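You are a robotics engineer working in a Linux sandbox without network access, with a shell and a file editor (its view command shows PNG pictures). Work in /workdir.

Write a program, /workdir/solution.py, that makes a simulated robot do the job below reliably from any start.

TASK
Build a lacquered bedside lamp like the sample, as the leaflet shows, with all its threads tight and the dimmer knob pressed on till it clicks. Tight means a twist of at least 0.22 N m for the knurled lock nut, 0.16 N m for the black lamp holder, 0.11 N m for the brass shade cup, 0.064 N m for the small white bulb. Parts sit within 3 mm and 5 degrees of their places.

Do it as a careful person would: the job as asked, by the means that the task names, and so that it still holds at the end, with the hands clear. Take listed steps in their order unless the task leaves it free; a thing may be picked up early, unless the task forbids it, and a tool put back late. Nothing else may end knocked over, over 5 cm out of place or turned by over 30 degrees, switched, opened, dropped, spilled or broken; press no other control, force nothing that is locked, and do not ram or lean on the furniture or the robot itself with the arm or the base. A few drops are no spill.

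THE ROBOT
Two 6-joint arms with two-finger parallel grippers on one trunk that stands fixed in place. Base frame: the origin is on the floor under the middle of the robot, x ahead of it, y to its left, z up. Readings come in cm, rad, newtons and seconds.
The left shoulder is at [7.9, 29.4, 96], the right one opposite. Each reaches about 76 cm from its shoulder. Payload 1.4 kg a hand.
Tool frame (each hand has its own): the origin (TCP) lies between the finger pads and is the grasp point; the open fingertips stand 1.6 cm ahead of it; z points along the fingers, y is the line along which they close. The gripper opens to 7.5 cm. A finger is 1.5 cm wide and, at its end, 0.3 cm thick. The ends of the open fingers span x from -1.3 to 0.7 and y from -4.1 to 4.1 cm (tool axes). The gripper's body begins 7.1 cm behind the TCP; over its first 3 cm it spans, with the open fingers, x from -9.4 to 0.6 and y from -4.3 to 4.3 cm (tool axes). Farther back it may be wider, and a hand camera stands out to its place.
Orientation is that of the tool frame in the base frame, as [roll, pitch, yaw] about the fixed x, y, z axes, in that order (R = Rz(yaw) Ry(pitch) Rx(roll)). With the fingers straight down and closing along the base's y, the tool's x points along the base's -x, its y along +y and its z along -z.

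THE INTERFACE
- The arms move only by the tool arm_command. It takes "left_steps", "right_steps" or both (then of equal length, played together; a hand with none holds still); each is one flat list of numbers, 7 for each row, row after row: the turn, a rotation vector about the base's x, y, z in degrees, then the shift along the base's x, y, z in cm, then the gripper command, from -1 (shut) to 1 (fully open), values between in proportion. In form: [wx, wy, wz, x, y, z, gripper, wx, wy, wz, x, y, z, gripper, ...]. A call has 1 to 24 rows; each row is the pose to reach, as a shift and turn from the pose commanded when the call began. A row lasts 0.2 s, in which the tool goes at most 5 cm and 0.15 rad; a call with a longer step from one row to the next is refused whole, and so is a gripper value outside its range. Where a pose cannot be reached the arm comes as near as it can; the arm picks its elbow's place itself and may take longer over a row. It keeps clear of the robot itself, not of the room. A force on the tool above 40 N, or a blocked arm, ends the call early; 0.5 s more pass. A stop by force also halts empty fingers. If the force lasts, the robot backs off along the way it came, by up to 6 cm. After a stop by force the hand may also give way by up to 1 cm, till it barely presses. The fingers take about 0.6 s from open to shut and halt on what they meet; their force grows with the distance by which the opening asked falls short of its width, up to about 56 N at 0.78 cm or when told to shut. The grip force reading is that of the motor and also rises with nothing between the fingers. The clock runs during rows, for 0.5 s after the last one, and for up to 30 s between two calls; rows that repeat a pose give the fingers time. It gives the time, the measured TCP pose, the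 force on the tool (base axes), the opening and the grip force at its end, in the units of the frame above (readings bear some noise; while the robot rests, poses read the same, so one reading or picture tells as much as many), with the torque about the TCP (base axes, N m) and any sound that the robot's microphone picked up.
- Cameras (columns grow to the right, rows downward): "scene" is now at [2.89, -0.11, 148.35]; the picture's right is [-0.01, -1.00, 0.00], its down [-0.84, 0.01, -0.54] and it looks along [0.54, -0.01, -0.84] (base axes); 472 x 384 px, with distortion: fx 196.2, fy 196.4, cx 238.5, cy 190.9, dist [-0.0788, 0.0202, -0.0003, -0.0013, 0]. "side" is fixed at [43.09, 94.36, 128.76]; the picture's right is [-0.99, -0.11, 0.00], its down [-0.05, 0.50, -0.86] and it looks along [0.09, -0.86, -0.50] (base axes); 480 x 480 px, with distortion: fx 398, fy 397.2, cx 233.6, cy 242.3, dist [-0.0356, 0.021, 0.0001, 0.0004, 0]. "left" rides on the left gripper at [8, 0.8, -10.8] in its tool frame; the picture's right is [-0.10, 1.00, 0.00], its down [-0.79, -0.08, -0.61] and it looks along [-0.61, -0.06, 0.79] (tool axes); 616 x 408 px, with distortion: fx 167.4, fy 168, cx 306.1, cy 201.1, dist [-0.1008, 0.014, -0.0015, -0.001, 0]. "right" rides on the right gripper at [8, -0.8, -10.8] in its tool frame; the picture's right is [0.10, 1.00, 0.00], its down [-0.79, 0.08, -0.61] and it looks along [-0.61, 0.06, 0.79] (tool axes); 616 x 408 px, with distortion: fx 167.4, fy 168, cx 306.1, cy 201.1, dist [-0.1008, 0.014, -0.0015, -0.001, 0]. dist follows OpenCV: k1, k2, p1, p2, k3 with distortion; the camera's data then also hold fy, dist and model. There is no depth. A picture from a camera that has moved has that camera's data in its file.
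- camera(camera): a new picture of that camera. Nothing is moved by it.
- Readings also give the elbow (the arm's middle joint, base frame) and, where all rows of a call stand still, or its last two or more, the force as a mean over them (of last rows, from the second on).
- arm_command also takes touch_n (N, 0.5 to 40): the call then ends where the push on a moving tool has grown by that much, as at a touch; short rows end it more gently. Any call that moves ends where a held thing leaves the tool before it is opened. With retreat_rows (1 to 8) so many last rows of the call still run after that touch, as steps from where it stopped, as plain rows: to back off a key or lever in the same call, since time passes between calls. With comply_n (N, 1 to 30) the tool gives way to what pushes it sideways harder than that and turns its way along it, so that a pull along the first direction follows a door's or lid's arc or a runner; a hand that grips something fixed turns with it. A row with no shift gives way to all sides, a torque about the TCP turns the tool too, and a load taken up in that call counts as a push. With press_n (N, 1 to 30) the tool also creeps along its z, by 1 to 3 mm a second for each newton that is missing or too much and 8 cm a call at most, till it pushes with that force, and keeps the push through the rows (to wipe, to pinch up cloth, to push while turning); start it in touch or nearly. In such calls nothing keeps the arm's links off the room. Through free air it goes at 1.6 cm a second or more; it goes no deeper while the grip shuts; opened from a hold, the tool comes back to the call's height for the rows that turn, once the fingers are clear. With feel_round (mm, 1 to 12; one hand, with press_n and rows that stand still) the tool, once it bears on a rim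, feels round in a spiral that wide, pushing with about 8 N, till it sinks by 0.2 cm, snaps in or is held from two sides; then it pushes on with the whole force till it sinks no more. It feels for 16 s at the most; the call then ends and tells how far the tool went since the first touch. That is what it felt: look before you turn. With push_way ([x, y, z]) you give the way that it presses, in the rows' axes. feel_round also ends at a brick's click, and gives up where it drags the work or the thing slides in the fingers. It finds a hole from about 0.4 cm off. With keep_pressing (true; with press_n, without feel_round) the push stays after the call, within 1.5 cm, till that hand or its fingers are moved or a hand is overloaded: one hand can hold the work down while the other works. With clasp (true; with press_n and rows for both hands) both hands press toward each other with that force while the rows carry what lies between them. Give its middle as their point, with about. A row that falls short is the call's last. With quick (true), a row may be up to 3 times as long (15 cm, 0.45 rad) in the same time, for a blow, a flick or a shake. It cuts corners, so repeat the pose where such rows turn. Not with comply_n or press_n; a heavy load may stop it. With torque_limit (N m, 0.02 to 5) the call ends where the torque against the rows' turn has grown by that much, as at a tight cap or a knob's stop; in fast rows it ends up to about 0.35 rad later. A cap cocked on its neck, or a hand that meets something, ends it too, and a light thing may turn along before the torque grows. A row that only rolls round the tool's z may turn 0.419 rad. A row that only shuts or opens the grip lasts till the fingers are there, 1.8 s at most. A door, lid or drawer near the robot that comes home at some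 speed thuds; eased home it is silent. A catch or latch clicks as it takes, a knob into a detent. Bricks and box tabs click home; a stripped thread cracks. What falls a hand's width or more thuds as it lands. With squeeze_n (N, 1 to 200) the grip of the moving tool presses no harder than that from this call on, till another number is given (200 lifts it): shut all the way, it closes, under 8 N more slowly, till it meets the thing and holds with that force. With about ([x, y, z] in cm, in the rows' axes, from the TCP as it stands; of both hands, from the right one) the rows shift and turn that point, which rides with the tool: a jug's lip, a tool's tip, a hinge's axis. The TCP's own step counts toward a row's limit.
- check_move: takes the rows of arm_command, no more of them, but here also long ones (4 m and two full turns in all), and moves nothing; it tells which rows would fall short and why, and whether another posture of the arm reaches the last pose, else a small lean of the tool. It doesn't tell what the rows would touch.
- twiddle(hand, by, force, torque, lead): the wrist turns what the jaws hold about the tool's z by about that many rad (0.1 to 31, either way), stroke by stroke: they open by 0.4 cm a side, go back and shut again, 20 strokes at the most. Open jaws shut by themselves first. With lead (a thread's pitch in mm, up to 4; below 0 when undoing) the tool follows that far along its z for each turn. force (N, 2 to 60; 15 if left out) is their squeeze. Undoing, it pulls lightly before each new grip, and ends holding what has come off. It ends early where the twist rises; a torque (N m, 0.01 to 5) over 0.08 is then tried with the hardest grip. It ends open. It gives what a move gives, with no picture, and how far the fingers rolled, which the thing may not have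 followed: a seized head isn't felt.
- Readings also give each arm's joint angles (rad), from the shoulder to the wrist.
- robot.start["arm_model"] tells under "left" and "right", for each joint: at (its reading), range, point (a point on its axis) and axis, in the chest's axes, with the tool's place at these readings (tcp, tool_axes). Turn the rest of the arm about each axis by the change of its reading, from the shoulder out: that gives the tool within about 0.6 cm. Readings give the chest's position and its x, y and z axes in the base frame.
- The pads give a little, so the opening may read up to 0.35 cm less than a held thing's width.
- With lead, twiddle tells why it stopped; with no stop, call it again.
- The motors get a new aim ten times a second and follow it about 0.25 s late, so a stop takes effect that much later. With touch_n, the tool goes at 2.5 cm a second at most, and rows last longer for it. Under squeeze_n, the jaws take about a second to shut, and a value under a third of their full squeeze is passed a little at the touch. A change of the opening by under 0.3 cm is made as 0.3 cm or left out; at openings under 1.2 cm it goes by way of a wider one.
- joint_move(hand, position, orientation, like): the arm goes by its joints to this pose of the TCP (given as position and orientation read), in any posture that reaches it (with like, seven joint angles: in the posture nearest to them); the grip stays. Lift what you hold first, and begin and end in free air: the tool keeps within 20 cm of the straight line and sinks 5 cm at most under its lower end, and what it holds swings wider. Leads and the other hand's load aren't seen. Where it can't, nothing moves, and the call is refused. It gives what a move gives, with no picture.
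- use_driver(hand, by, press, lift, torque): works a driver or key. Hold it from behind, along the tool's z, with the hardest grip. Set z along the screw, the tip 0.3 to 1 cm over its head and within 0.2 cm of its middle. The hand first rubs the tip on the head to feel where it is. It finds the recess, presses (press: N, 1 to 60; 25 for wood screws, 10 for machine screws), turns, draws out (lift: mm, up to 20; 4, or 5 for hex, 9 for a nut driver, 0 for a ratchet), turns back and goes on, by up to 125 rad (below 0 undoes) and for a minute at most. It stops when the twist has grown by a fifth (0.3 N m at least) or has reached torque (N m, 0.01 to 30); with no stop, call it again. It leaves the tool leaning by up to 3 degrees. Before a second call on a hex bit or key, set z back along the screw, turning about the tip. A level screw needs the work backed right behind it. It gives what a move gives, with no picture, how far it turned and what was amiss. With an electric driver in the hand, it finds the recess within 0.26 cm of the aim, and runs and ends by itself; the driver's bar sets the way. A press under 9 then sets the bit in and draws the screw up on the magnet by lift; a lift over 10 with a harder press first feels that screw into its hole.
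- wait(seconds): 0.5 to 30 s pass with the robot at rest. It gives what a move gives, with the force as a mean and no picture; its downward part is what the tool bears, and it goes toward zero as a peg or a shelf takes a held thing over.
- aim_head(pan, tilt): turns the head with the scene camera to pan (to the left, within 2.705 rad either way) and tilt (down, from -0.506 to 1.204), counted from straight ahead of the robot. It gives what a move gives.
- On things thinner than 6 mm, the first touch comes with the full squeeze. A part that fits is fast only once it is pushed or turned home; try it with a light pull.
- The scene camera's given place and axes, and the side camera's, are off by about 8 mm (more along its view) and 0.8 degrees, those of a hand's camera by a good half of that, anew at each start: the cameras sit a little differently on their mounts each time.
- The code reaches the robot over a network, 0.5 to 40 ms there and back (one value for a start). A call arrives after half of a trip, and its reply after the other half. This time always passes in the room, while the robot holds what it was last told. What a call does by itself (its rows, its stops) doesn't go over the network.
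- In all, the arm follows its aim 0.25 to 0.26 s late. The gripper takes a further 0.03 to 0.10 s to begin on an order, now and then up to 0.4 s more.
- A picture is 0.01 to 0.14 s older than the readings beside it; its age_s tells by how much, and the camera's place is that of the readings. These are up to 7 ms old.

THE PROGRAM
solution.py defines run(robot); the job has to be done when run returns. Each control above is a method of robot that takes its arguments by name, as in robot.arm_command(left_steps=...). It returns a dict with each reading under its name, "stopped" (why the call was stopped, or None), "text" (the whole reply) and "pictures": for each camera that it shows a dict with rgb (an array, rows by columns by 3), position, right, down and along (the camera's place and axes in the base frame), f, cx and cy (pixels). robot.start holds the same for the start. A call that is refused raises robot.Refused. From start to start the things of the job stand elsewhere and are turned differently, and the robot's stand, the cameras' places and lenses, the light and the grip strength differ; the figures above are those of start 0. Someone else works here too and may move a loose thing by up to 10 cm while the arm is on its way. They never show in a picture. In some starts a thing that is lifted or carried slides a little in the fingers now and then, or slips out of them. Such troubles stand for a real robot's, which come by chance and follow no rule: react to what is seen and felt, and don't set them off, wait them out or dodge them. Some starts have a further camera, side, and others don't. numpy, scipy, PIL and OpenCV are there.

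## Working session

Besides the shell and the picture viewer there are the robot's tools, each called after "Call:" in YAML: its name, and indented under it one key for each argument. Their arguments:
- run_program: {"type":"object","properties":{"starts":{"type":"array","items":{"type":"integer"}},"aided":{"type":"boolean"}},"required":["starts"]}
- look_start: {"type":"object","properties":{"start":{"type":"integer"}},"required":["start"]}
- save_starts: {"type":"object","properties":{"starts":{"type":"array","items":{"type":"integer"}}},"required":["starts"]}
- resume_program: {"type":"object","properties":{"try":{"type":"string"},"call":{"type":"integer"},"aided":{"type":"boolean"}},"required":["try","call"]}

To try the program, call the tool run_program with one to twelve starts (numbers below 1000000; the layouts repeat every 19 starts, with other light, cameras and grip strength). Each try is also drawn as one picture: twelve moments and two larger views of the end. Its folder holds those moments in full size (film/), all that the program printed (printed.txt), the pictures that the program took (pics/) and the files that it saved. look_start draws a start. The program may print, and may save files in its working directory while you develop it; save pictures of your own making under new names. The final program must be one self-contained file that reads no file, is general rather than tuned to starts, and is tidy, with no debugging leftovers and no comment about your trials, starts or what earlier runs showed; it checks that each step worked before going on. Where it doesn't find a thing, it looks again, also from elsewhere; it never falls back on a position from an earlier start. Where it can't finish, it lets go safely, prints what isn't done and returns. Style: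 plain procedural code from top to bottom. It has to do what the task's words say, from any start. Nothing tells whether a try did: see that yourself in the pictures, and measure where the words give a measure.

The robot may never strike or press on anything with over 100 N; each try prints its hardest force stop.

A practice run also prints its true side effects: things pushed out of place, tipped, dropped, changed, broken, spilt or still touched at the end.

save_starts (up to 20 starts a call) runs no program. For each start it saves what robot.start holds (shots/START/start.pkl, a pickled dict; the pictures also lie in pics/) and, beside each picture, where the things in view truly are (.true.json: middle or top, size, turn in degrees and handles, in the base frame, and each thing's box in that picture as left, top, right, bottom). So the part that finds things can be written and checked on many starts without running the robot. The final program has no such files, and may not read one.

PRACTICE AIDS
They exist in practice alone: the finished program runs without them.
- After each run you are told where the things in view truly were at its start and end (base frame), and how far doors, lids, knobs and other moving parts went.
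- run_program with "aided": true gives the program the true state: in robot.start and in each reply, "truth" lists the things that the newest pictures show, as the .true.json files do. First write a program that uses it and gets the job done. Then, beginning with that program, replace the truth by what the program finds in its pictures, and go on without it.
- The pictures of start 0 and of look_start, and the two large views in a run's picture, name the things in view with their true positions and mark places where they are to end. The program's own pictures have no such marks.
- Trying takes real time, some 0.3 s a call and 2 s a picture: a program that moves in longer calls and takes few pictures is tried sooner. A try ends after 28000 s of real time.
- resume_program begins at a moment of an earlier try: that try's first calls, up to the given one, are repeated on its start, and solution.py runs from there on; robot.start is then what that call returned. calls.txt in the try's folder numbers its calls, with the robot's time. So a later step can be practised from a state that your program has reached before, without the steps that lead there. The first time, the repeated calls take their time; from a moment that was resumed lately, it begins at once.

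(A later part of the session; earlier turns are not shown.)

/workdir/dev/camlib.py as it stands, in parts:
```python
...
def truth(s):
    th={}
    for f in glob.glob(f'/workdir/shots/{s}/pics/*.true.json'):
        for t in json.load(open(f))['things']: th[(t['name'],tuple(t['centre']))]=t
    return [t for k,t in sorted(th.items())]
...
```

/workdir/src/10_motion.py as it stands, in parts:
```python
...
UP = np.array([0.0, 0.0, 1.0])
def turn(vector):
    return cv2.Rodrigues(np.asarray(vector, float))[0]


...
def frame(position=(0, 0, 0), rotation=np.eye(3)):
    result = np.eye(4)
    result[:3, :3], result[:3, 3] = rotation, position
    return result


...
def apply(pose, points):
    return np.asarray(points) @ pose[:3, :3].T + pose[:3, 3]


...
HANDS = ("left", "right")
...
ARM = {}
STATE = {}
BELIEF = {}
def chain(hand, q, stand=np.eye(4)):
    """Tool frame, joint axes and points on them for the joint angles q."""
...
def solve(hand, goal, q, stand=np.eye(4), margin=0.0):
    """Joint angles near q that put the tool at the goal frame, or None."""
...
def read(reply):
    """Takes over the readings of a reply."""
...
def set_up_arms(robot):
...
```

View /workdir/v/m.png

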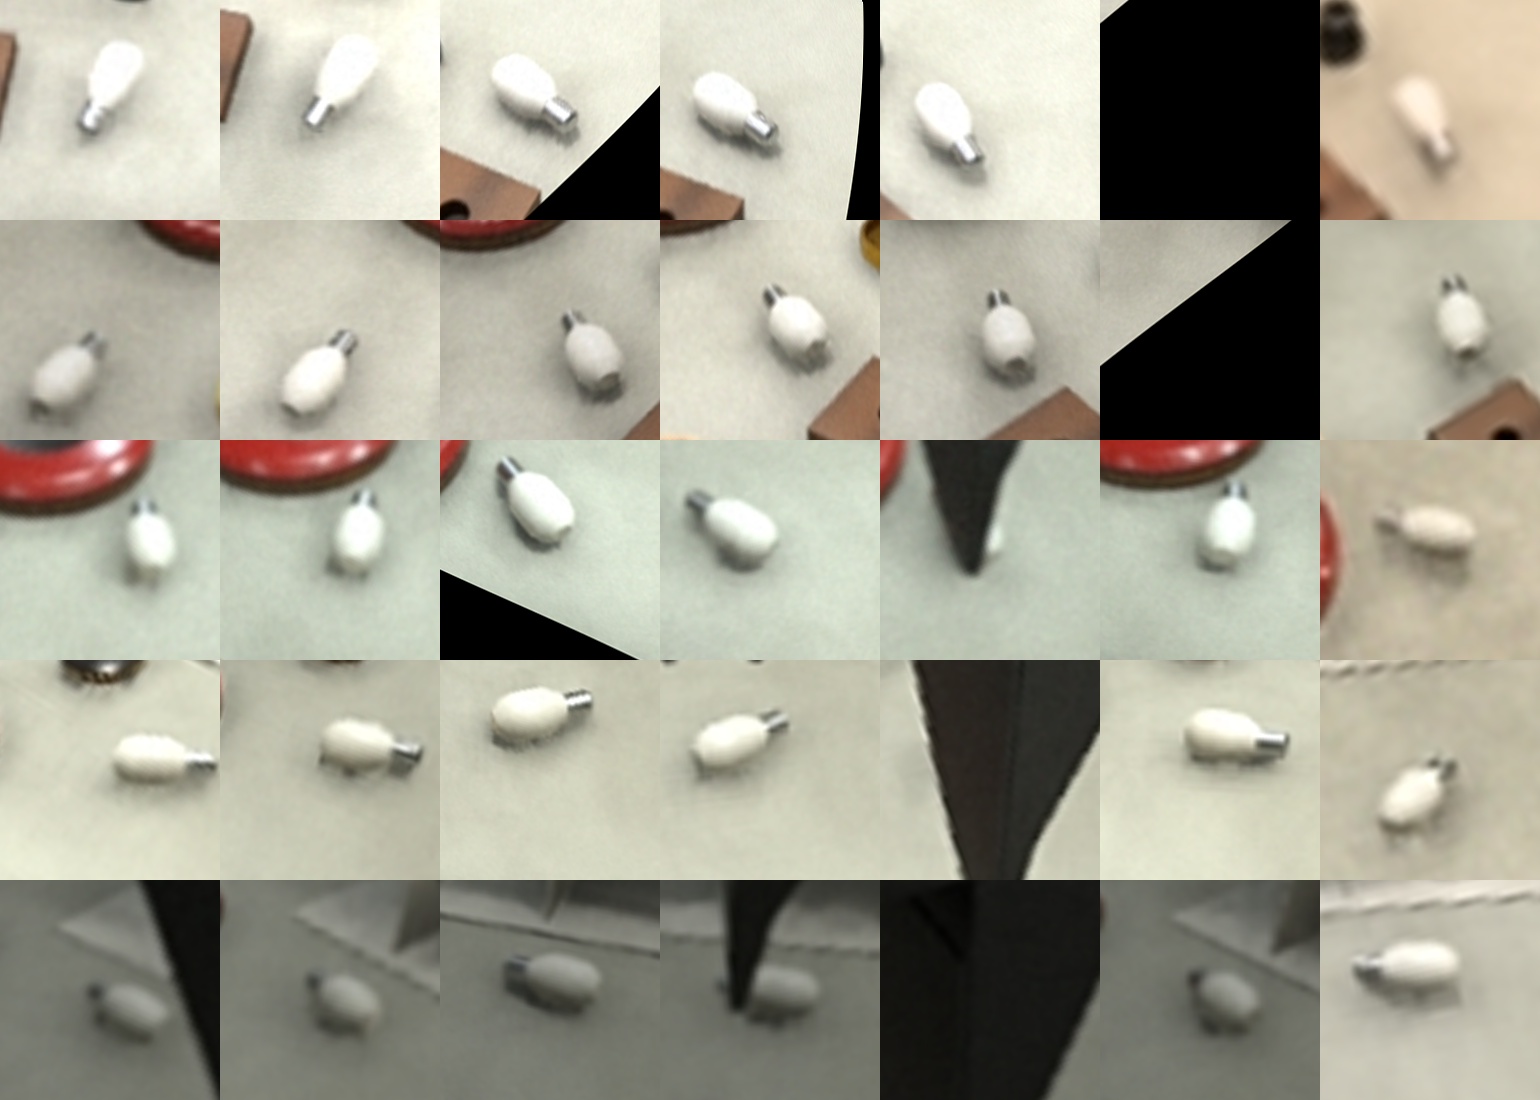

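```bash
cd /workdir; cat > src/20_belief.py <<'E'


# ---------------------------------------------------------------- what is known of the robot and the things

def value(name):
    return BELIEF["mean"][BELIEF["names"] == name]


def drop_unknown(name):
    keep = BELIEF["names"] != name
    BELIEF.update(names=BELIEF["names"][keep], mean=BELIEF["mean"][keep], cov=BELIEF["cov"][np.ix_(keep, keep)])


def add_unknown(name, sigma, mean=0.0):
    """Adds six numbers that the pictures are to tell, or starts them afresh."""
    drop_unknown(name)
    cov = np.pad(BELIEF["cov"], (0, 6))
    cov[-6:, -6:] = np.diag((np.asarray(sigma, float) + 1e-4) ** 2)
    BELIEF.update(names=np.r_[BELIEF["names"], [name] * 6], mean=np.r_[BELIEF["mean"], np.zeros(6) + mean], cov=cov)


def reset_belief():
    BELIEF.update(names=np.array([], str), mean=np.zeros(0), cov=np.zeros((0, 0)))
    add_unknown("scene mount", [0.8, 0.8, 1.2, 0.015, 0.015, 0.015])
    for hand in HANDS:
        add_unknown(hand + " offset", [0.02, 0.02, 0.02, 0.04, 0.04, 0.04])
        add_unknown(hand + " play", [0.001] * 6, [-0.002, -0.0005, 0, -0.001, -0.0015, -0.001])
        add_unknown(hand + " sag", [0, 0.001, 0.001, 0.004, 0.004, 0.004], [0, 0.001, 0.001, 0.004, 0.005, 0.005])
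        add_unknown(hand + " stand", [0.8, 0.8, 1.0, 0.012, 0.012, 0.005])
        add_unknown(hand + " mount", [0.5, 0.5, 0.5, 0.01, 0.01, 0.01])


def nudged(pose, name):
    """The pose, shifted and turned about its own origin by the unknown of that name."""
    six = value(name)
    return frame(pose[:3, 3] + six[:3], turn(six[3:]) @ pose[:3, :3])


def twists(name, point, axes=np.eye(3)):
    """How space moves for a small change of each unknown, if the named one shifts and turns it at the point."""
    result = np.zeros((6, len(BELIEF["mean"])))
    result[:, BELIEF["names"] == name] = np.block([[axes, np.cross(point, axes.T).T], [0 * axes, axes]])
    return result


def stand_of(hand):
    shoulder = frame(apply(ARM[hand]["chest"], ARM[hand]["point"][0]))
    return nudged(shoulder, hand + " stand") @ np.linalg.inv(shoulder)


def error_terms(hand, q, way):
    """The weights with which the unknowns of an arm add to its joint readings."""
    tool, axes, points = chain(hand, q)
    load = np.zeros(6)
    for mass, place, joints in ((1.4, points[1:3].mean(0), 2), (1.0, points[2:4].mean(0), 3),
                                (0.9, points[4], 4), (0.8, apply(tool, [0, 0, -9]), 6)):
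        load[:joints] -= 0.098 * mass * (np.cross(place - points, UP) * axes).sum(1)[:joints]
    terms = {hand + " offset": np.ones(6), hand + " play": way, hand + " sag": load}
    return terms


def joint_error(terms):
    return sum(value(name) * weight for name, weight in terms.items())


def posture(hand):
    """All that tells where an arm is now."""
    arm = ARM[hand]
    return dict(motor=arm["motor"], width=arm["width"], terms=error_terms(hand, arm["motor"], arm["way"]))


def true_tool(hand, state):
    """The true tool frame in that posture, and how the unknowns move it."""
    tool, axes, points = chain(hand, state["motor"] + joint_error(state["terms"]), stand_of(hand))
    motion = twists(hand + " stand", points[0])
    for name, weight in state["terms"].items():
        motion[:, BELIEF["names"] == name] = np.c_[np.cross(points, axes), axes].T * weight
    return tool, motion


# ---------------------------------------------------------------- the parts

TABLE = 74.0
# Colour and outline of each kind of thing: convex pieces, each as (radius, height) pairs about the thing's axis.
KINDS = {
    "cone": ("red", [[(2.93, 0), (2.88, 0.7), (2.33, 1.24), (1.39, 1.79)]]),
    "disc": ("yellow", [[(2.39, 0), (2.41, 0.8)]]),
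    "spacer": ("yellow", [[(1.29, 0), (1.28, 0.72)]]),
    "vase": ("black", [[(1.64, 0), (2.76, 0.67), (2.76, 1.77), (1.36, 3.16)]]),
    "neck": ("green", [[(1.85, 0), (1.86, 0.72), (1.57, 1.07), (0.99, 1.37)]]),
    "nut": ("yellow", [[(1.5, 0), (1.5, 0.8)]]),
    "holder": ("black", [[(1.55, 0), (1.6, 1.15)], [(1.2, 1.15), (1.16, 3.3)]]),
    "cup": ("yellow", [[(2.84, 0), (2.82, 1.32)]]),
    "bulb": ("white", [[(0.7, 1.5), (1.2, 2.5), (1.33, 3.4), (1.3, 4.4), (1.0, 5.2), (0.5, 5.6)], [(0.65, 0), (0.65, 1.5)]]),
    "shade": ("yellow", [[(2.51, 0), (2.56, 7.7)]]),
    "knob": ("yellow", [[(1.03, 0), (0.98, 1.05)]]),
    "crown": ("black", [[(2.2, 0), (2.77, 0.3), (2.85, 1.42), (2.35, 1.71), (1.42, 2.08)]]),
    "base": ("red", [[(6.68, 0), (6.76, 1.67), (6.09, 2.28), (4.5, 2.51)], [(0.5, 2.6), (0.5, 19.3)]]),
    "sample": ("red", [[(6.68, 0), (6.76, 1.67), (6.09, 2.28), (4.5, 2.51)], [(2.9, 2.6), (2.9, 31.0)]]),
}
KINDS.update({colour + " bead": (colour, [[(1.29, 0), (1.82, 0.21), (2.06, 0.82), (2.04, 1.17), (1.81, 1.45), (1.01, 1.77)]])
              for colour in ("red", "green", "blue")})
STACK = ["cone", "disc", "green bead", "spacer", "vase", "spacer", "red bead", "disc", "blue bead", "neck"]
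ALL_KINDS = STACK + ["nut", "holder", "cup", "bulb", "shade", "knob", "crown", "base", "sample"]
THINGS = []
CIRCLE = np.array([[np.cos(a), np.sin(a), 0] for a in np.linspace(0, 2 * np.pi, 48, endpoint=False)])
# One finger with the jaws shut, and the gripper's body, wrist and camera, as corners in the tool frame.
FINGER = np.array([[0.7, 0, 1.6], [0.7, 0.3, 1.6], [-0.5, 0, 1.6], [-0.5, 0.3, 1.6],
                   [0.7, 0, -5], [0.7, 2.4, -5], [-5.5, 0, -4], [-5.5, 2.4, -4]])


def clouds(kind):
    return [np.vstack([CIRCLE * radius + UP * height for radius, height in piece]) for piece in KINDS[kind][1]]


def fingers(width):
    return [(FINGER + [0, width / 2, 0]) * [1, side, 1] for side in (1, -1)]


def lying_pose(kind, x, y, heading=0.0):
    """A thing's frame as it rests on the table with its middle at x, y. The bulb lies with its cap toward the heading."""
    if kind != "bulb":
        return frame([x, y, TABLE])
    pose = frame([x, y, TABLE + 1.3], Rotation.from_euler("ZY", [heading, -90], degrees=True).as_matrix())
    return pose @ frame([0, 0, -3.6])


def put(thing, pose, sigma, hand=None):
    """Starts the estimate of a thing's pose afresh: in the room, or in the tool frame of the hand that holds it."""
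    thing.update(anchor=pose, hand=hand)
    add_unknown(thing["name"], sigma)


def pose_of(thing):
    return nudged(thing["anchor"], thing["name"])
E
cat > src/30_vision.py <<'E'


# ---------------------------------------------------------------- pictures

GRID = np.stack(np.meshgrid(np.arange(15, 85, 0.25), np.arange(-65, 70, 0.25), [TABLE + 0.8], indexing="ij"), -1)[:, :, 0]
HUES = {"red": (335, 378), "yellow": (18, 70), "green": (95, 185), "blue": (195, 270)}


def camera_frame(data):
    return frame(data["position"], Rotation.from_matrix(np.array([data["right"], data["down"], data["along"]]).T).as_matrix())


def place_camera(picture):
    """Sets the picture's camera frame and tool frames from the present belief."""
    name = picture["camera"]
    picture["tools"] = {hand: true_tool(hand, picture[hand]) for hand in HANDS}
    carrier, motion = picture["tools"].get(name, (np.eye(4), 0))
    picture["pose"] = carrier @ nudged(picture["mount"], name + " mount")
    picture["motion"] = motion + twists(name + " mount", picture["pose"][:3, 3], carrier[:3, :3])


def project(picture, points):
    """Pixel places of points; far outside the picture for those beside or behind the camera."""
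    local = (points - picture["pose"][:3, 3]) @ picture["pose"][:3, :3]
    ahead = local[..., 2] > 0.25 * np.linalg.norm(local, axis=-1)
    x, y = (np.where(ahead, local[..., k] / np.maximum(local[..., 2], 1e-6), 4.0) for k in (0, 1))
    k1, k2, p1, p2, k3 = picture["dist"]
    r2 = x * x + y * y
    gain = 1 + r2 * (k1 + r2 * (k2 + r2 * k3))
    return np.stack([picture["f"] * (x * gain + 2 * p1 * x * y + p2 * (r2 + 2 * x * x)) + picture["cx"],
                     picture["fy"] * (y * gain + 2 * p2 * x * y + p1 * (r2 + 2 * y * y)) + picture["cy"]], -1)


def sample(image, pixels):
    pixels = np.atleast_3d(pixels.T).T.astype(np.float32) if pixels.ndim == 2 else pixels.astype(np.float32)
    return cv2.remap(image, pixels[..., 0], pixels[..., 1], cv2.INTER_LINEAR)


def free_view(picture):
    """Mask of the pixels that the robot itself does not cover."""
    mask = np.zeros(picture["rgb"].shape[:2], np.uint8)
    mask[3:-3, 3:-3] = 1
    for hand in HANDS:
        state, own = picture[hand], hand == picture["camera"]
        tool = picture["tools"][hand][0]
        pieces = [apply(tool, piece) for piece in fingers(state["width"]) + BODY[:2 if own else 3]]
        if not own:
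            pieces += links(chain(hand, state["motor"])[2])
        for piece in pieces:
            pixels = project(picture, piece)
            pixels = pixels[np.abs(pixels).max(1) < 1500]
            if len(pixels):
                hull = cv2.convexHull(pixels.round().astype(np.int32))
                cv2.fillConvexPoly(mask, hull, 0)
                cv2.polylines(mask, [hull], True, 0, 5 if own and STATE["calibrated"] else 17)
    return mask


def box(low, high):
    return np.array([[x, y, z] for x in (low[0], high[0]) for y in (low[1], high[1]) for z in (low[2], high[2])], float)


BODY = [box((-9.4, -4.6, -10.1), (0.8, 4.6, -5.0)), box((-7.6, -3.2, -19), (-1.2, 3.2, -10)), box((7.6, -2, -13.3), (10.2, 2, -10.7))]


def links(points):
    """The upper arm, the forearm and the wrist as convex pieces."""
    joint = box((-3.6,) * 3, (3.6,) * 3)
    return [np.vstack([points[k] + joint, points[k + 1] + joint]) for k in range(1, 5)]


def develop(data, camera):
    """Makes a picture ready for use, with its colours as shares of the table's colour."""
    picture = dict(data, camera=camera, mount=camera_frame(data), **{hand: posture(hand) for hand in HANDS})
    if camera in HANDS:
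        picture["mount"] = np.linalg.inv(chain(camera, ARM[camera]["motor"])[0]) @ picture["mount"]
    place_camera(picture)
    picture["free"] = free_view(picture)
    colours = picture["rgb"].astype(np.float32)
    pixels = project(picture, GRID[70:200:4, 90:450:4])
    seen = sample(colours, pixels)[sample(picture["free"], pixels) > 0]
    if len(seen) > 100:
        ARM.get(camera, STATE)["white"] = np.median(seen[seen.min(1) >= np.percentile(seen.min(1), 30)], axis=0) + 1
    picture["colours"] = colours / ARM.get(camera, STATE)["white"]
    return picture


def colour_masks(colours):
    """Which of the colours, given as shares of the table's, are those of the parts and of the bare table."""
    hue, strength, light = cv2.split(cv2.cvtColor(colours, cv2.COLOR_RGB2HSV))
    coloured = (strength > 0.3) & (strength * light > 0.07)
    masks = {name: coloured & ((hue - low) % 360 < high - low) for name, (low, high) in HUES.items()}
    masks["black"] = (light < 0.45) & (strength * light < 0.12)
    masks["table"] = (light > 0.6) & (strength < 0.16)
    return masks


def find_spots(picture):
    """Patches of one colour that stand free on the table: their colour, middle and radius."""
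    pixels = project(picture, GRID)
    sight = picture["pose"][:3, 3] - GRID
    valid = (sample(picture["free"], pixels) > 0) & (sight[..., 2] > 0.42 * np.linalg.norm(sight, axis=-1))
    colours = sample(picture["colours"], pixels)
    masks = colour_masks(colours)
    light = cv2.GaussianBlur(colours.min(2), (0, 0), 1.0)
    around = cv2.medianBlur((light * 128).clip(0, 255).astype(np.uint8), 31) / 128
    masks["white"] = (light > 1.05 * around) & masks["table"] & (around > 0.6)
    spots = []
    for colour in ("red", "yellow", "green", "blue", "black", "white"):
        mask = cv2.morphologyEx((masks[colour] & valid).astype(np.uint8), cv2.MORPH_CLOSE, np.ones((3, 3)))
        for contour in cv2.findContours(mask, cv2.RETR_EXTERNAL, cv2.CHAIN_APPROX_SIMPLE)[0]:
            hull = cv2.convexHull(contour)
            moments = cv2.moments(hull)
            radius = 0.25 * np.sqrt(moments["m00"] / np.pi)
            if not 0.6 < radius < 9 or cv2.arcLength(hull, True) * 0.25 > 9.5 * radius:
                continue
            middle = np.array([moments["m10"], moments["m01"]]) / moments["m00"]
            rays = hull[:, 0] - middle
            ring = middle + rays * (1 + 4 / np.linalg.norm(rays, axis=1, keepdims=True))
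            if sample(valid.astype(np.uint8), ring).mean() > 0.85 and sample(masks["table"].astype(np.uint8), ring).mean() > 0.5:
                point = GRID[0, 0] + 0.25 * np.array([middle[1], middle[0], 0])
                spots.append(dict(colour=colour, point=point, radius=radius, pixel=project(picture, point)))
    return spots
E
cat > dev/off.py <<'E'
"""offline harness: loads src/*.py, replays pictures of a logged run"""
import sys, glob, pickle, json, time
sys.path.insert(0,'/workdir/dev')
for f in sorted(glob.glob('/workdir/src/*.py')): exec(compile(open(f).read(),f,'exec'),globals())
from camlib import truth
from PIL import Image
np.set_printoptions(precision=3,suppress=True,linewidth=220)
class Fake:
    pass
def survey_pictures(s):
    L=pickle.load(open(glob.glob(f'/workdir/runs/00[89]_start{s}')[0]+'/log.pkl','rb'))
    r=Fake(); r.start=L['start']; ARM.clear(); THINGS.clear(); STATE.clear(); STATE['calibrated']=False
    set_up_arms(r); reset_belief(); pics=[]
    for name,kw,rep in L['log']:
        if name=='camera': pics.append(develop(rep['pictures'][kw['camera']],kw['camera']))
        else: read(rep)
    return pics
def tile(ims,cols,out='/workdir/v/m.png'):
    h=max(i.shape[0] for i in ims);w=max(i.shape[1] for i in ims)
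    W=np.zeros((h*((len(ims)+cols-1)//cols),w*cols,3),np.uint8)
    for k,i in enumerate(ims): W[k//cols*h:k//cols*h+i.shape[0],k%cols*w:k%cols*w+i.shape[1]]=i
    Image.fromarray(W).save(out)
COL=dict(red=(255,0,0),yellow=(255,255,0),green=(0,255,0),blue=(0,0,255),black=(255,0,255),white=(0,255,255))
E
cat > /tmp/a.py <<'E'
exec(open('/workdir/dev/off.py').read())
ims=[]
for s,ks in ((0,(0,2,9)),(9,(0,1,10)),(6,(0,4,8)),(3,(0,5,11))):
    t=time.time();pics=survey_pictures(s);print(time.time()-t)
    for k in ks:
        p=pics[k];px=project(p,GRID);im=(sample(p['colours'],px)*170*(0.5+0.5*sample(p['free'],px))[...,None]).clip(0,255).astype(np.uint8)
        for sp in find_spots(p):
            c=((sp['point']-GRID[0,0])/.25)[[1,0]];cv2.circle(im,tuple(c.round().astype(int).tolist()),int(sp['radius']*4)+3,COL[sp['colour']],1)
        ims.append(im[::-1,::-1])
tile(ims,3)
E
python3 /tmp/a.py
```

```text
0.07764363288879395
0.07106709480285645
0.06705236434936523
0.06232285499572754
```

View /workdir/v/m.png

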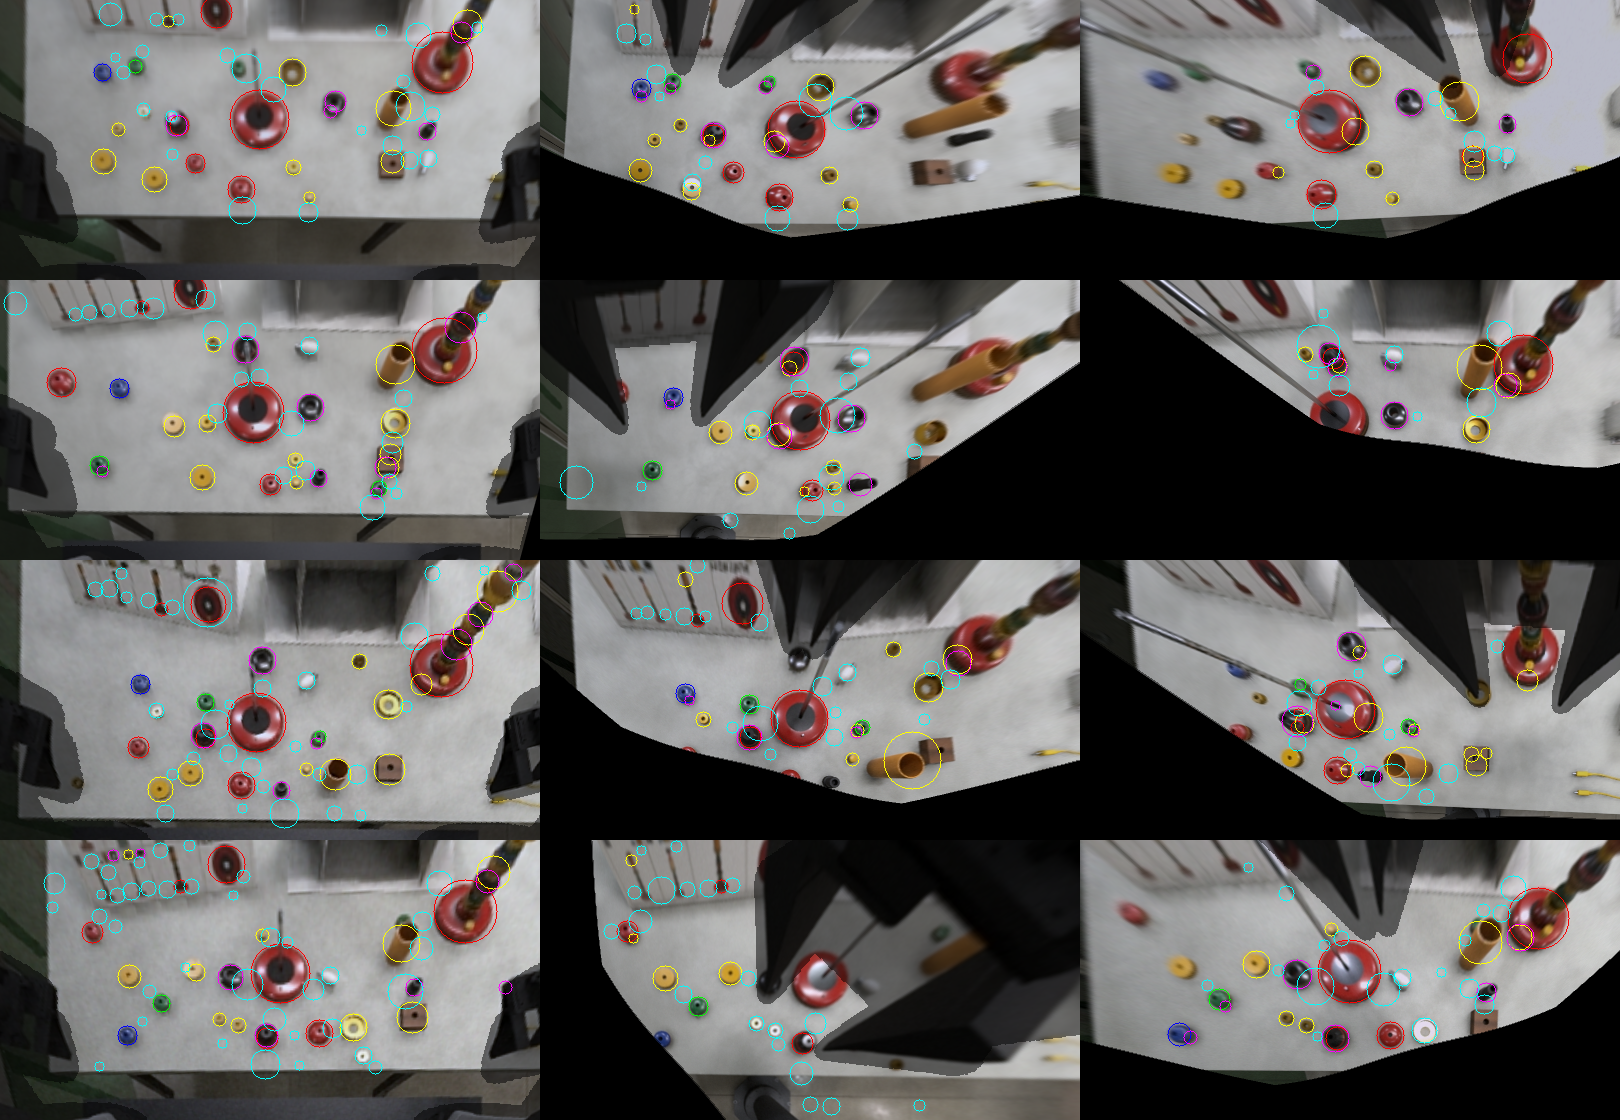

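```bash
cd /workdir; python3 - <<'E'
s=open('src/30_vision.py').read()
s=s.replace('''    around = cv2.medianBlur((light * 128).clip(0, 255).astype(np.uint8), 31) / 128
    masks["white"] = (light > 1.05 * around) & masks["table"] & (around > 0.6)
''','''    bare = cv2.erode((masks["table"] & valid).astype(np.float32), np.ones((5, 5)))
    masks["white"] = masks["table"] & (light * cv2.blur(bare, (35, 35)) > 1.06 * cv2.blur(light * bare, (35, 35)))
''')
s=s.replace("radius=radius, pixel=project(picture, point))","radius=radius)")
s+='''

# ---------------------------------------------------------------- fitting the belief to the pictures

def improve(prior, jacobian, residual):
    """One Gauss-Newton step of the belief, from a prior given as mean and inverse covariance."""
    mean, information = prior
    BELIEF["cov"] = np.linalg.inv(information + jacobian.T @ jacobian)
    BELIEF["mean"] = BELIEF["mean"] + BELIEF["cov"] @ (information @ (mean - BELIEF["mean"]) - jacobian.T @ residual)


def align(pictures):
    """Brings the hand cameras' pictures into rough agreement with the first picture by their patches of colour."""
    prior = BELIEF["mean"].copy(), np.linalg.inv(BELIEF["cov"])
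    spots = [[spot for spot in find_spots(picture) if spot["colour"] != "white"] for picture in pictures]
    sights = [np.array([np.linalg.solve(picture["pose"], np.r_[spot["point"], 1])[:3] for spot in found]).reshape(-1, 3)
              for picture, found in zip(pictures, spots)]
    for scale in (4, 3, 2, 1.5, 1, 0.7, 0.5, 0.5):
        seen = []
        for picture, sight in zip(pictures, sights):
            place_camera(picture)
            rays = sight @ picture["pose"][:3, :3].T
            rays /= rays[:, 2:]
            points = picture["pose"][:3, 3] + rays * (GRID[0, 0, 2] - picture["pose"][2, 3])
            shifts = picture["motion"][:3] - np.cross(points[:, None], picture["motion"][3:].T).transpose(0, 2, 1)
            seen.append((points[:, :2], (shifts - rays[..., None] * shifts[:, 2:])[:, :2]))
        rows, residuals = [], []
        for found, (points, shifts) in zip(spots[1:], seen[1:]):
            for spot, point, shift in zip(found, points, shifts):
                alike = np.array([other["colour"] == spot["colour"] and 0.6 < spot["radius"] / other["radius"] < 1.7
                                  for other in spots[0]])
                gaps = np.linalg.norm(point - seen[0][0], axis=1) + 100 * ~alike
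                k = gaps.argmin()
                weight = 2 / (1 + (gaps[k] / scale) ** 2)
                rows.append(weight * (shift - seen[0][1][k]))
                residuals.append(weight * (point - seen[0][0][k]))
        improve(prior, np.vstack(rows), np.concatenate(residuals))
    for picture in pictures:
        place_camera(picture)


def outline(picture, cloud):
    """Points along the outline of a convex piece, with their pixel places and outward normals; None if out of view."""
    pixels = project(picture, cloud)
    if np.abs(pixels).max() > 1500:
        return None
    corners = cv2.convexHull(pixels.astype(np.float32), returnPoints=False)[:, 0]
    corners = np.r_[corners, corners[0]]
    sides = np.diff(pixels[corners], axis=0)
    run = np.r_[0, np.cumsum(np.linalg.norm(sides, axis=1))]
    stops = (np.arange(36) + 0.5) / 36 * run[-1]
    side = np.searchsorted(run, stops) - 1
    share = ((stops - run[side]) / np.diff(run)[side])[:, None]
    points = cloud[corners[side]] * (1 - share) + cloud[corners[side + 1]] * share
    normals = sides[side][:, ::-1] * [1, -1] / np.diff(run)[side, None]
    return points, project(picture, points), normals


def find_edges(picture, pixels, normals, reach):
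    """How far along each normal the nearest strong edge lies, and its contrast."""
    steps = np.arange(-reach - 1.5, reach + 1.51, 0.25)
    places = (pixels[:, None] + normals[:, None] * steps[:, None]).astype(np.float32)
    colours = cv2.remap(picture["colours"], places[..., 0], places[..., 1], cv2.INTER_CUBIC)
    contrast, outside, steps = np.linalg.norm(colours[:, 6:] - colours[:, :-6], axis=2), colours[:, 6:], steps[3:-3]
    greyness = np.clip(1.6 - 2.5 * np.ptp(outside, axis=2) / (outside.max(2) + 0.05), 0.15, 1)
    best = (contrast * greyness * np.exp(-0.5 * (steps / reach) ** 2))[:, 3:-3].argmax(1) + 3
    row = np.arange(len(pixels))
    for _ in range(3):
        best = np.clip(best - 1 + contrast[row[:, None], best[:, None] + [-1, 0, 1]].argmax(1), 2, len(steps) - 3)
    before, peak, after = (contrast[row, best + k] for k in (-2, 0, 2))
    return steps[best] + np.clip(0.25 * (before - after) / np.minimum(before - 2 * peak + after, -1e-6), -0.5, 0.5), peak


def covered(pixels, lines, margin):
    """Which pixel places lie inside any of the outlines, or within the margin of one."""
    inside = np.zeros(len(pixels), bool)
    for _, places, normals in lines:
        inside |= (pixels @ normals.T - (places * normals).sum(1)).max(1) < margin
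    return inside


def measure(picture, line, usable, reach):
    """Compares an outline with the picture: the gaps in pixels, their contrast, and how a twist of the thing moves them."""
    points, pixels, normals = (part[usable] for part in line)
    gaps, contrast = find_edges(picture, pixels, normals, reach)
    slopes = ((project(picture, points[:, None] + 0.01 * np.eye(3)) - pixels[:, None]) * normals[:, None]).sum(2) / 0.01
    return -gaps, contrast, np.c_[slopes, np.cross(points, slopes)]


def outlines(picture, kind, pose):
    return [outline(picture, apply(pose, cloud)) for cloud in clouds(kind)]


def compare(picture, kind, lines, others, reach):
    """Measures what can be seen of a thing's outline past the robot and the other things."""
    results = []
    for line in lines if kind in ("holder", "bulb") else lines[:1]:
        if line is not None:
            usable = sample(picture["free"], line[1])[0] > 0
            usable &= ~covered(line[1], others, 2.0) & ~covered(line[1], [o for o in lines if o and o is not line], 1.0)
            if usable.sum() > 5:
                results.append(measure(picture, line, usable, reach))
    return [np.concatenate(part) for part in zip(*results)]


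def trust(gaps, contrast, reach):
    return np.clip(contrast / 0.2 - 0.2, 0, 1) / (1 + (gaps / (0.3 * reach)) ** 2)


def room_pose(picture, thing):
    """A thing's frame in the room when the picture was taken, and how the unknowns move it."""
    carrier, motion = picture["tools"].get(thing["hand"], (np.eye(4), 0))
    pose = carrier @ pose_of(thing)
    return pose, motion + twists(thing["name"], pose[:3, 3], carrier[:3, :3])


def placed_things():
    return [thing for thing in THINGS if thing["anchor"] is not None]


def adjust(pictures, reaches=(3, 2, 1.5), prior=None):
    """Fits the belief to the outlines of the things in the pictures."""
    prior = prior or (BELIEF["mean"].copy(), np.linalg.inv(BELIEF["cov"]))
    things = placed_things()
    for reach in reaches:
        rows, residuals = [np.zeros((0, len(prior[0])))], [np.zeros(0)]
        for picture in pictures:
            place_camera(picture)
            poses = [room_pose(picture, thing) for thing in things]
            lines = [outlines(picture, thing["kind"], pose) for thing, (pose, _) in zip(things, poses)]
            picture["match"] = {}
            for thing, (_, motion), own in zip(things, poses, lines):
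                others = [line for group in lines if group is not own for line in group if line]
                result = compare(picture, thing["kind"], own, others, reach)
                if not result:
                    continue
                gaps, contrast, slopes = result
                weights = trust(gaps, contrast, reach)
                picture["match"][thing["name"]] = weights.mean(), len(gaps)
                picture.setdefault("gaps", {})[thing["name"]] = gaps, contrast  #D
                if weights.mean() > 0.3 * (reach < 2.5):
                    block = np.c_[slopes @ (motion - picture["motion"]), gaps]
                    block -= 0.6 * weights @ block / (weights.sum() + 1)
                    block *= np.sqrt(weights)[:, None] / (0.3 if thing["kind"] == "base" else 0.7 + 1.3 * (thing["kind"] == "bulb"))
                    rows.append(block[:, :-1])
                    residuals.append(block[:, -1])
        improve(prior, np.vstack(rows), np.concatenate(residuals))
    for picture in pictures:
        place_camera(picture)


def colour_share(picture, colour, points):
    """The share of these points that show the colour, and how many of them can be seen."""
    pixels = project(picture, points)
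    seen = sample(picture["free"], pixels)[0] > 0
    colours = sample(picture["colours"], pixels)
    masks = colour_masks(colours)
    glare = colours.min(2) > 1.0
    return (masks.get(colour, masks["table"]) + 0.5 * glare).clip(0, 1)[0][seen].sum() / max(seen.sum(), 1), seen.sum()


def try_kind(pictures, kind, place):
    """Fits a kind of thing to the pictures near a place (x, y, heading); gives how well it fits, and the place."""
    place = np.array(place, float)
    for reach in (5, 3, 2, 1.5):
        pose = lying_pose(kind, *place)
        moves = np.array([[1, 0, 0, 0, 0, 0], [0, 1, 0, 0, 0, 0], np.radians([place[1], -place[0], 0, 0, 0, 1])]).T
        results = [compare(picture, kind, outlines(picture, kind, pose), picture["known"], reach) for picture in pictures]
        if not any(results):
            return 0.0, place
        gaps, contrast, slopes = (np.concatenate(part) for part in zip(*filter(None, results)))
        weights = trust(gaps, contrast, reach)
        slopes = slopes @ moves
        place -= np.linalg.solve(slopes.T @ (slopes * weights[:, None]) + np.diag([1, 1, 0.002]), slopes.T @ (weights * gaps))
    cloud = clouds(kind)[0]
    inner = apply(pose, cloud.mean(0) + 0.75 * (cloud - cloud.mean(0))[::5])
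    shares = np.array([colour_share(picture, KINDS[kind][0], inner) for picture in pictures])
    return weights.sum() / (len(weights) + 15) * min(1, 0.2 + 1.5 * shares[:, 0] @ shares[:, 1] / (shares[:, 1].sum() + 1)), place


def search(pictures, wanted):
    """Looks in the pictures for the wanted things among the patches that no other thing explains."""
    groups = []
    for picture in pictures:
        picture["known"] = [line for thing in placed_things()
                            for line in outlines(picture, thing["kind"], room_pose(picture, thing)[0]) if line]
        for spot in find_spots(picture):
            if covered(project(picture, spot["point"][None]), picture["known"], 0)[0]:
                continue
            colour = spot["colour"]
            near = [group for group in groups if group[0]["colour"] == colour
                    and np.linalg.norm(group[0]["point"] - spot["point"]) < 1 + 0.3 * spot["radius"]]
            near[0].append(spot) if near else groups.append([spot])
    fits = []
    for group in groups:
        point, radius = (np.median([spot[key] for spot in group], axis=0) for key in ("point", "radius"))
        views = [p for p in pictures if p["pose"][2, 3] - TABLE > 0.35 * np.linalg.norm(p["pose"][:3, 3] - point)]
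        for kind in sorted({thing["kind"] for thing in wanted}):
            colour, pieces = KINDS[kind]
            size = max(r for r, _ in pieces[0])
            glaring = group[0]["colour"] == "white" and kind in ("disc", "spacer", "nut", "cup")
            if (colour == group[0]["colour"] or glaring) and 0.5 < radius / size < 2:
                start = point
                if kind == "shade":
                    start = point + (group[0]["eye"] - point) * 3 / (group[0]["eye"][2] - point[2])
                score, place = max((try_kind(views, kind, [*start[:2], heading])
                                    for heading in (range(0, 360, 60) if kind == "bulb" else [0])), key=lambda fit: fit[0])
                fits.append((score, kind, place, len(group)))
    return fits
'''
s=s.replace("point=point, radius=radius)","point=point, radius=radius, eye=picture[\"pose\"][:3, 3])")
open('src/30_vision.py','w').write(s)
E
cat > /tmp/a.py <<'E'
exec(open('/workdir/dev/off.py').read())
def kind_of(n):
    for k in KINDS:
        if k in n and not (k=='shade' and 'amber' not in n): return k
for s in map(int,sys.argv[1:]):
    t=time.time();pics=survey_pictures(s);align(pics);t1=time.time()
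    fits=search(pics,[dict(kind=k) for k in ALL_KINDS]);print('start',s,t1-t,time.time()-t1,len(fits))
    used=set()
    for T in truth(s):
        c=np.array(T['centre'][:2]);near=[(i,f) for i,f in enumerate(fits) if np.linalg.norm(f[2][:2]-c)<2.5];used|={i for i,f in near}
        best={}
        for i,f in sorted(near,key=lambda f:-f[1][0]): best.setdefault(f[1],f)
        k=kind_of(T['name'])
        print('  ',k,(best[k][2][:2]-c).round(1) if k in best else None,[(n,round(float(f[0]),2)) for n,f in best.items()][:3])
    print('  rest',[(f[1],round(float(f[0]),2),f[2][:2].round().tolist(),f[3]) for f in sorted([f for i,f in enumerate(fits) if i not in used],key=lambda f:-f[0])[:8]])
E
python3 /tmp/a.py 0 9
```

```text
start 0 0.5629839897155762 14.97131609916687 279
   shade [-0.4 -0.3] [('shade', 0.54), ('cup', 0.1)]
   holder [-0.6 -0.3] [('holder', 0.6), ('crown', 0.14), ('vase', 0.14)]
   crown [-0.4 -0.4] [('crown', 0.62), ('vase', 0.41), ('holder', 0.24)]
   vase [ 0.1 -0.6] [('vase', 0.56), ('crown', 0.35), ('holder', 0.27)]
   blue bead [-0. -1.] [('blue bead', 0.71), ('holder', 0.1)]
   cup [-0.4 -0.7] [('cup', 0.68), ('disc', 0.32)]
   spacer [ 0.2 -0.8] [('spacer', 0.6), ('knob', 0.45), ('nut', 0.24)]
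   spacer [ 0.1 -0.7] [('spacer', 0.59), ('knob', 0.46), ('nut', 0.34)]
   green bead [-0.1 -1. ] [('green bead', 0.69), ('neck', 0.45), ('holder', 0.1)]
   neck [-0.3 -0.7] [('neck', 0.44), ('holder', 0.13), ('spacer', 0.1)]
   nut [-0.2 -0.3] [('nut', 0.47), ('spacer', 0.34), ('knob', 0.28)]
   red bead [ 0.2 -0.5] [('red bead', 0.55), ('cone', 0.13), ('spacer', 0.08)]
   cone [ 0.2 -0.4] [('cone', 0.4), ('red bead', 0.14)]
   bulb [ 0.8 -0.6] [('bulb', 0.24), ('nut', 0.15), ('spacer', 0.15)]
   disc [ 0.2 -0.5] [('disc', 0.51), ('spacer', 0.28), ('nut', 0.26)]
   disc [ 0.4 -0.6] [('disc', 0.55), ('nut', 0.22), ('spacer', 0.2)]
  rest [('base', 0.66, [55.0, 5.0], 9), ('sample', 0.64, [55.0, 5.0], 9), ('sample', 0.55, [69.0, -41.0], 6), ('base', 0.53, [69.0, -41.0], 6), ('knob', 0.42, [36.0, -8.0], 12), ('bulb', 0.34, [76.0, -1.0], 2), ('knob', 0.26, [40.0, -56.0], 1), ('bulb', 0.26, [81.0, 39.0], 1)]
start 9 0.5698590278625488 17.60805106163025 381
   shade [-1.1  0.5] [('shade', 0.42), ('cup', 0.11)]
   holder [-1.   0.4] [('holder', 0.6), ('vase', 0.11), ('crown', 0.08)]
   crown [-1.2  0.5] [('crown', 0.55), ('vase', 0.36), ('holder', 0.18)]
   vase [-1.5  0.3] [('crown', 0.48), ('vase', 0.44), ('holder', 0.22)]
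   blue bead [-1.3  0.1] [('blue bead', 0.64), ('holder', 0.08)]
   cup [-1.2  0.5] [('cup', 0.49), ('disc', 0.21), ('shade', 0.11)]
   spacer [-1.   0.4] [('spacer', 0.64), ('knob', 0.37), ('nut', 0.21)]
   spacer [-1.7  0.2] [('spacer', 0.46), ('knob', 0.43), ('nut', 0.27)]
   green bead [-1.1  0.1] [('green bead', 0.5), ('neck', 0.32), ('holder', 0.1)]
   neck [-1.   0.5] [('neck', 0.63), ('green bead', 0.2), ('nut', 0.11)]
   nut [-1.2  0.3] [('nut', 0.59), ('spacer', 0.4), ('knob', 0.39)]
   red bead [-1.   0.4] [('red bead', 0.53), ('cone', 0.13), ('knob', 0.07)]
   cone [-1.4 -0.1] [('cone', 0.61), ('red bead', 0.25)]
   bulb [-0.1 -0.8] [('bulb', 0.3), ('spacer', 0.17), ('nut', 0.13)]
   disc [-1.1  0.2] [('disc', 0.51), ('spacer', 0.26), ('nut', 0.25)]
   disc [-1.2  0.2] [('disc', 0.61), ('nut', 0.32), ('knob', 0.28)]
  rest [('sample', 0.63, [49.0, 5.0], 9), ('base', 0.62, [49.0, 5.0], 9), ('knob', 0.54, [32.0, -5.0], 12), ('sample', 0.46, [63.0, -40.0], 5), ('base', 0.44, [63.0, -40.0], 5), ('bulb', 0.28, [70.0, -0.0], 1), ('bulb', 0.26, [69.0, -6.0], 1), ('spacer', 0.25, [71.0, 2.0], 1)]
```

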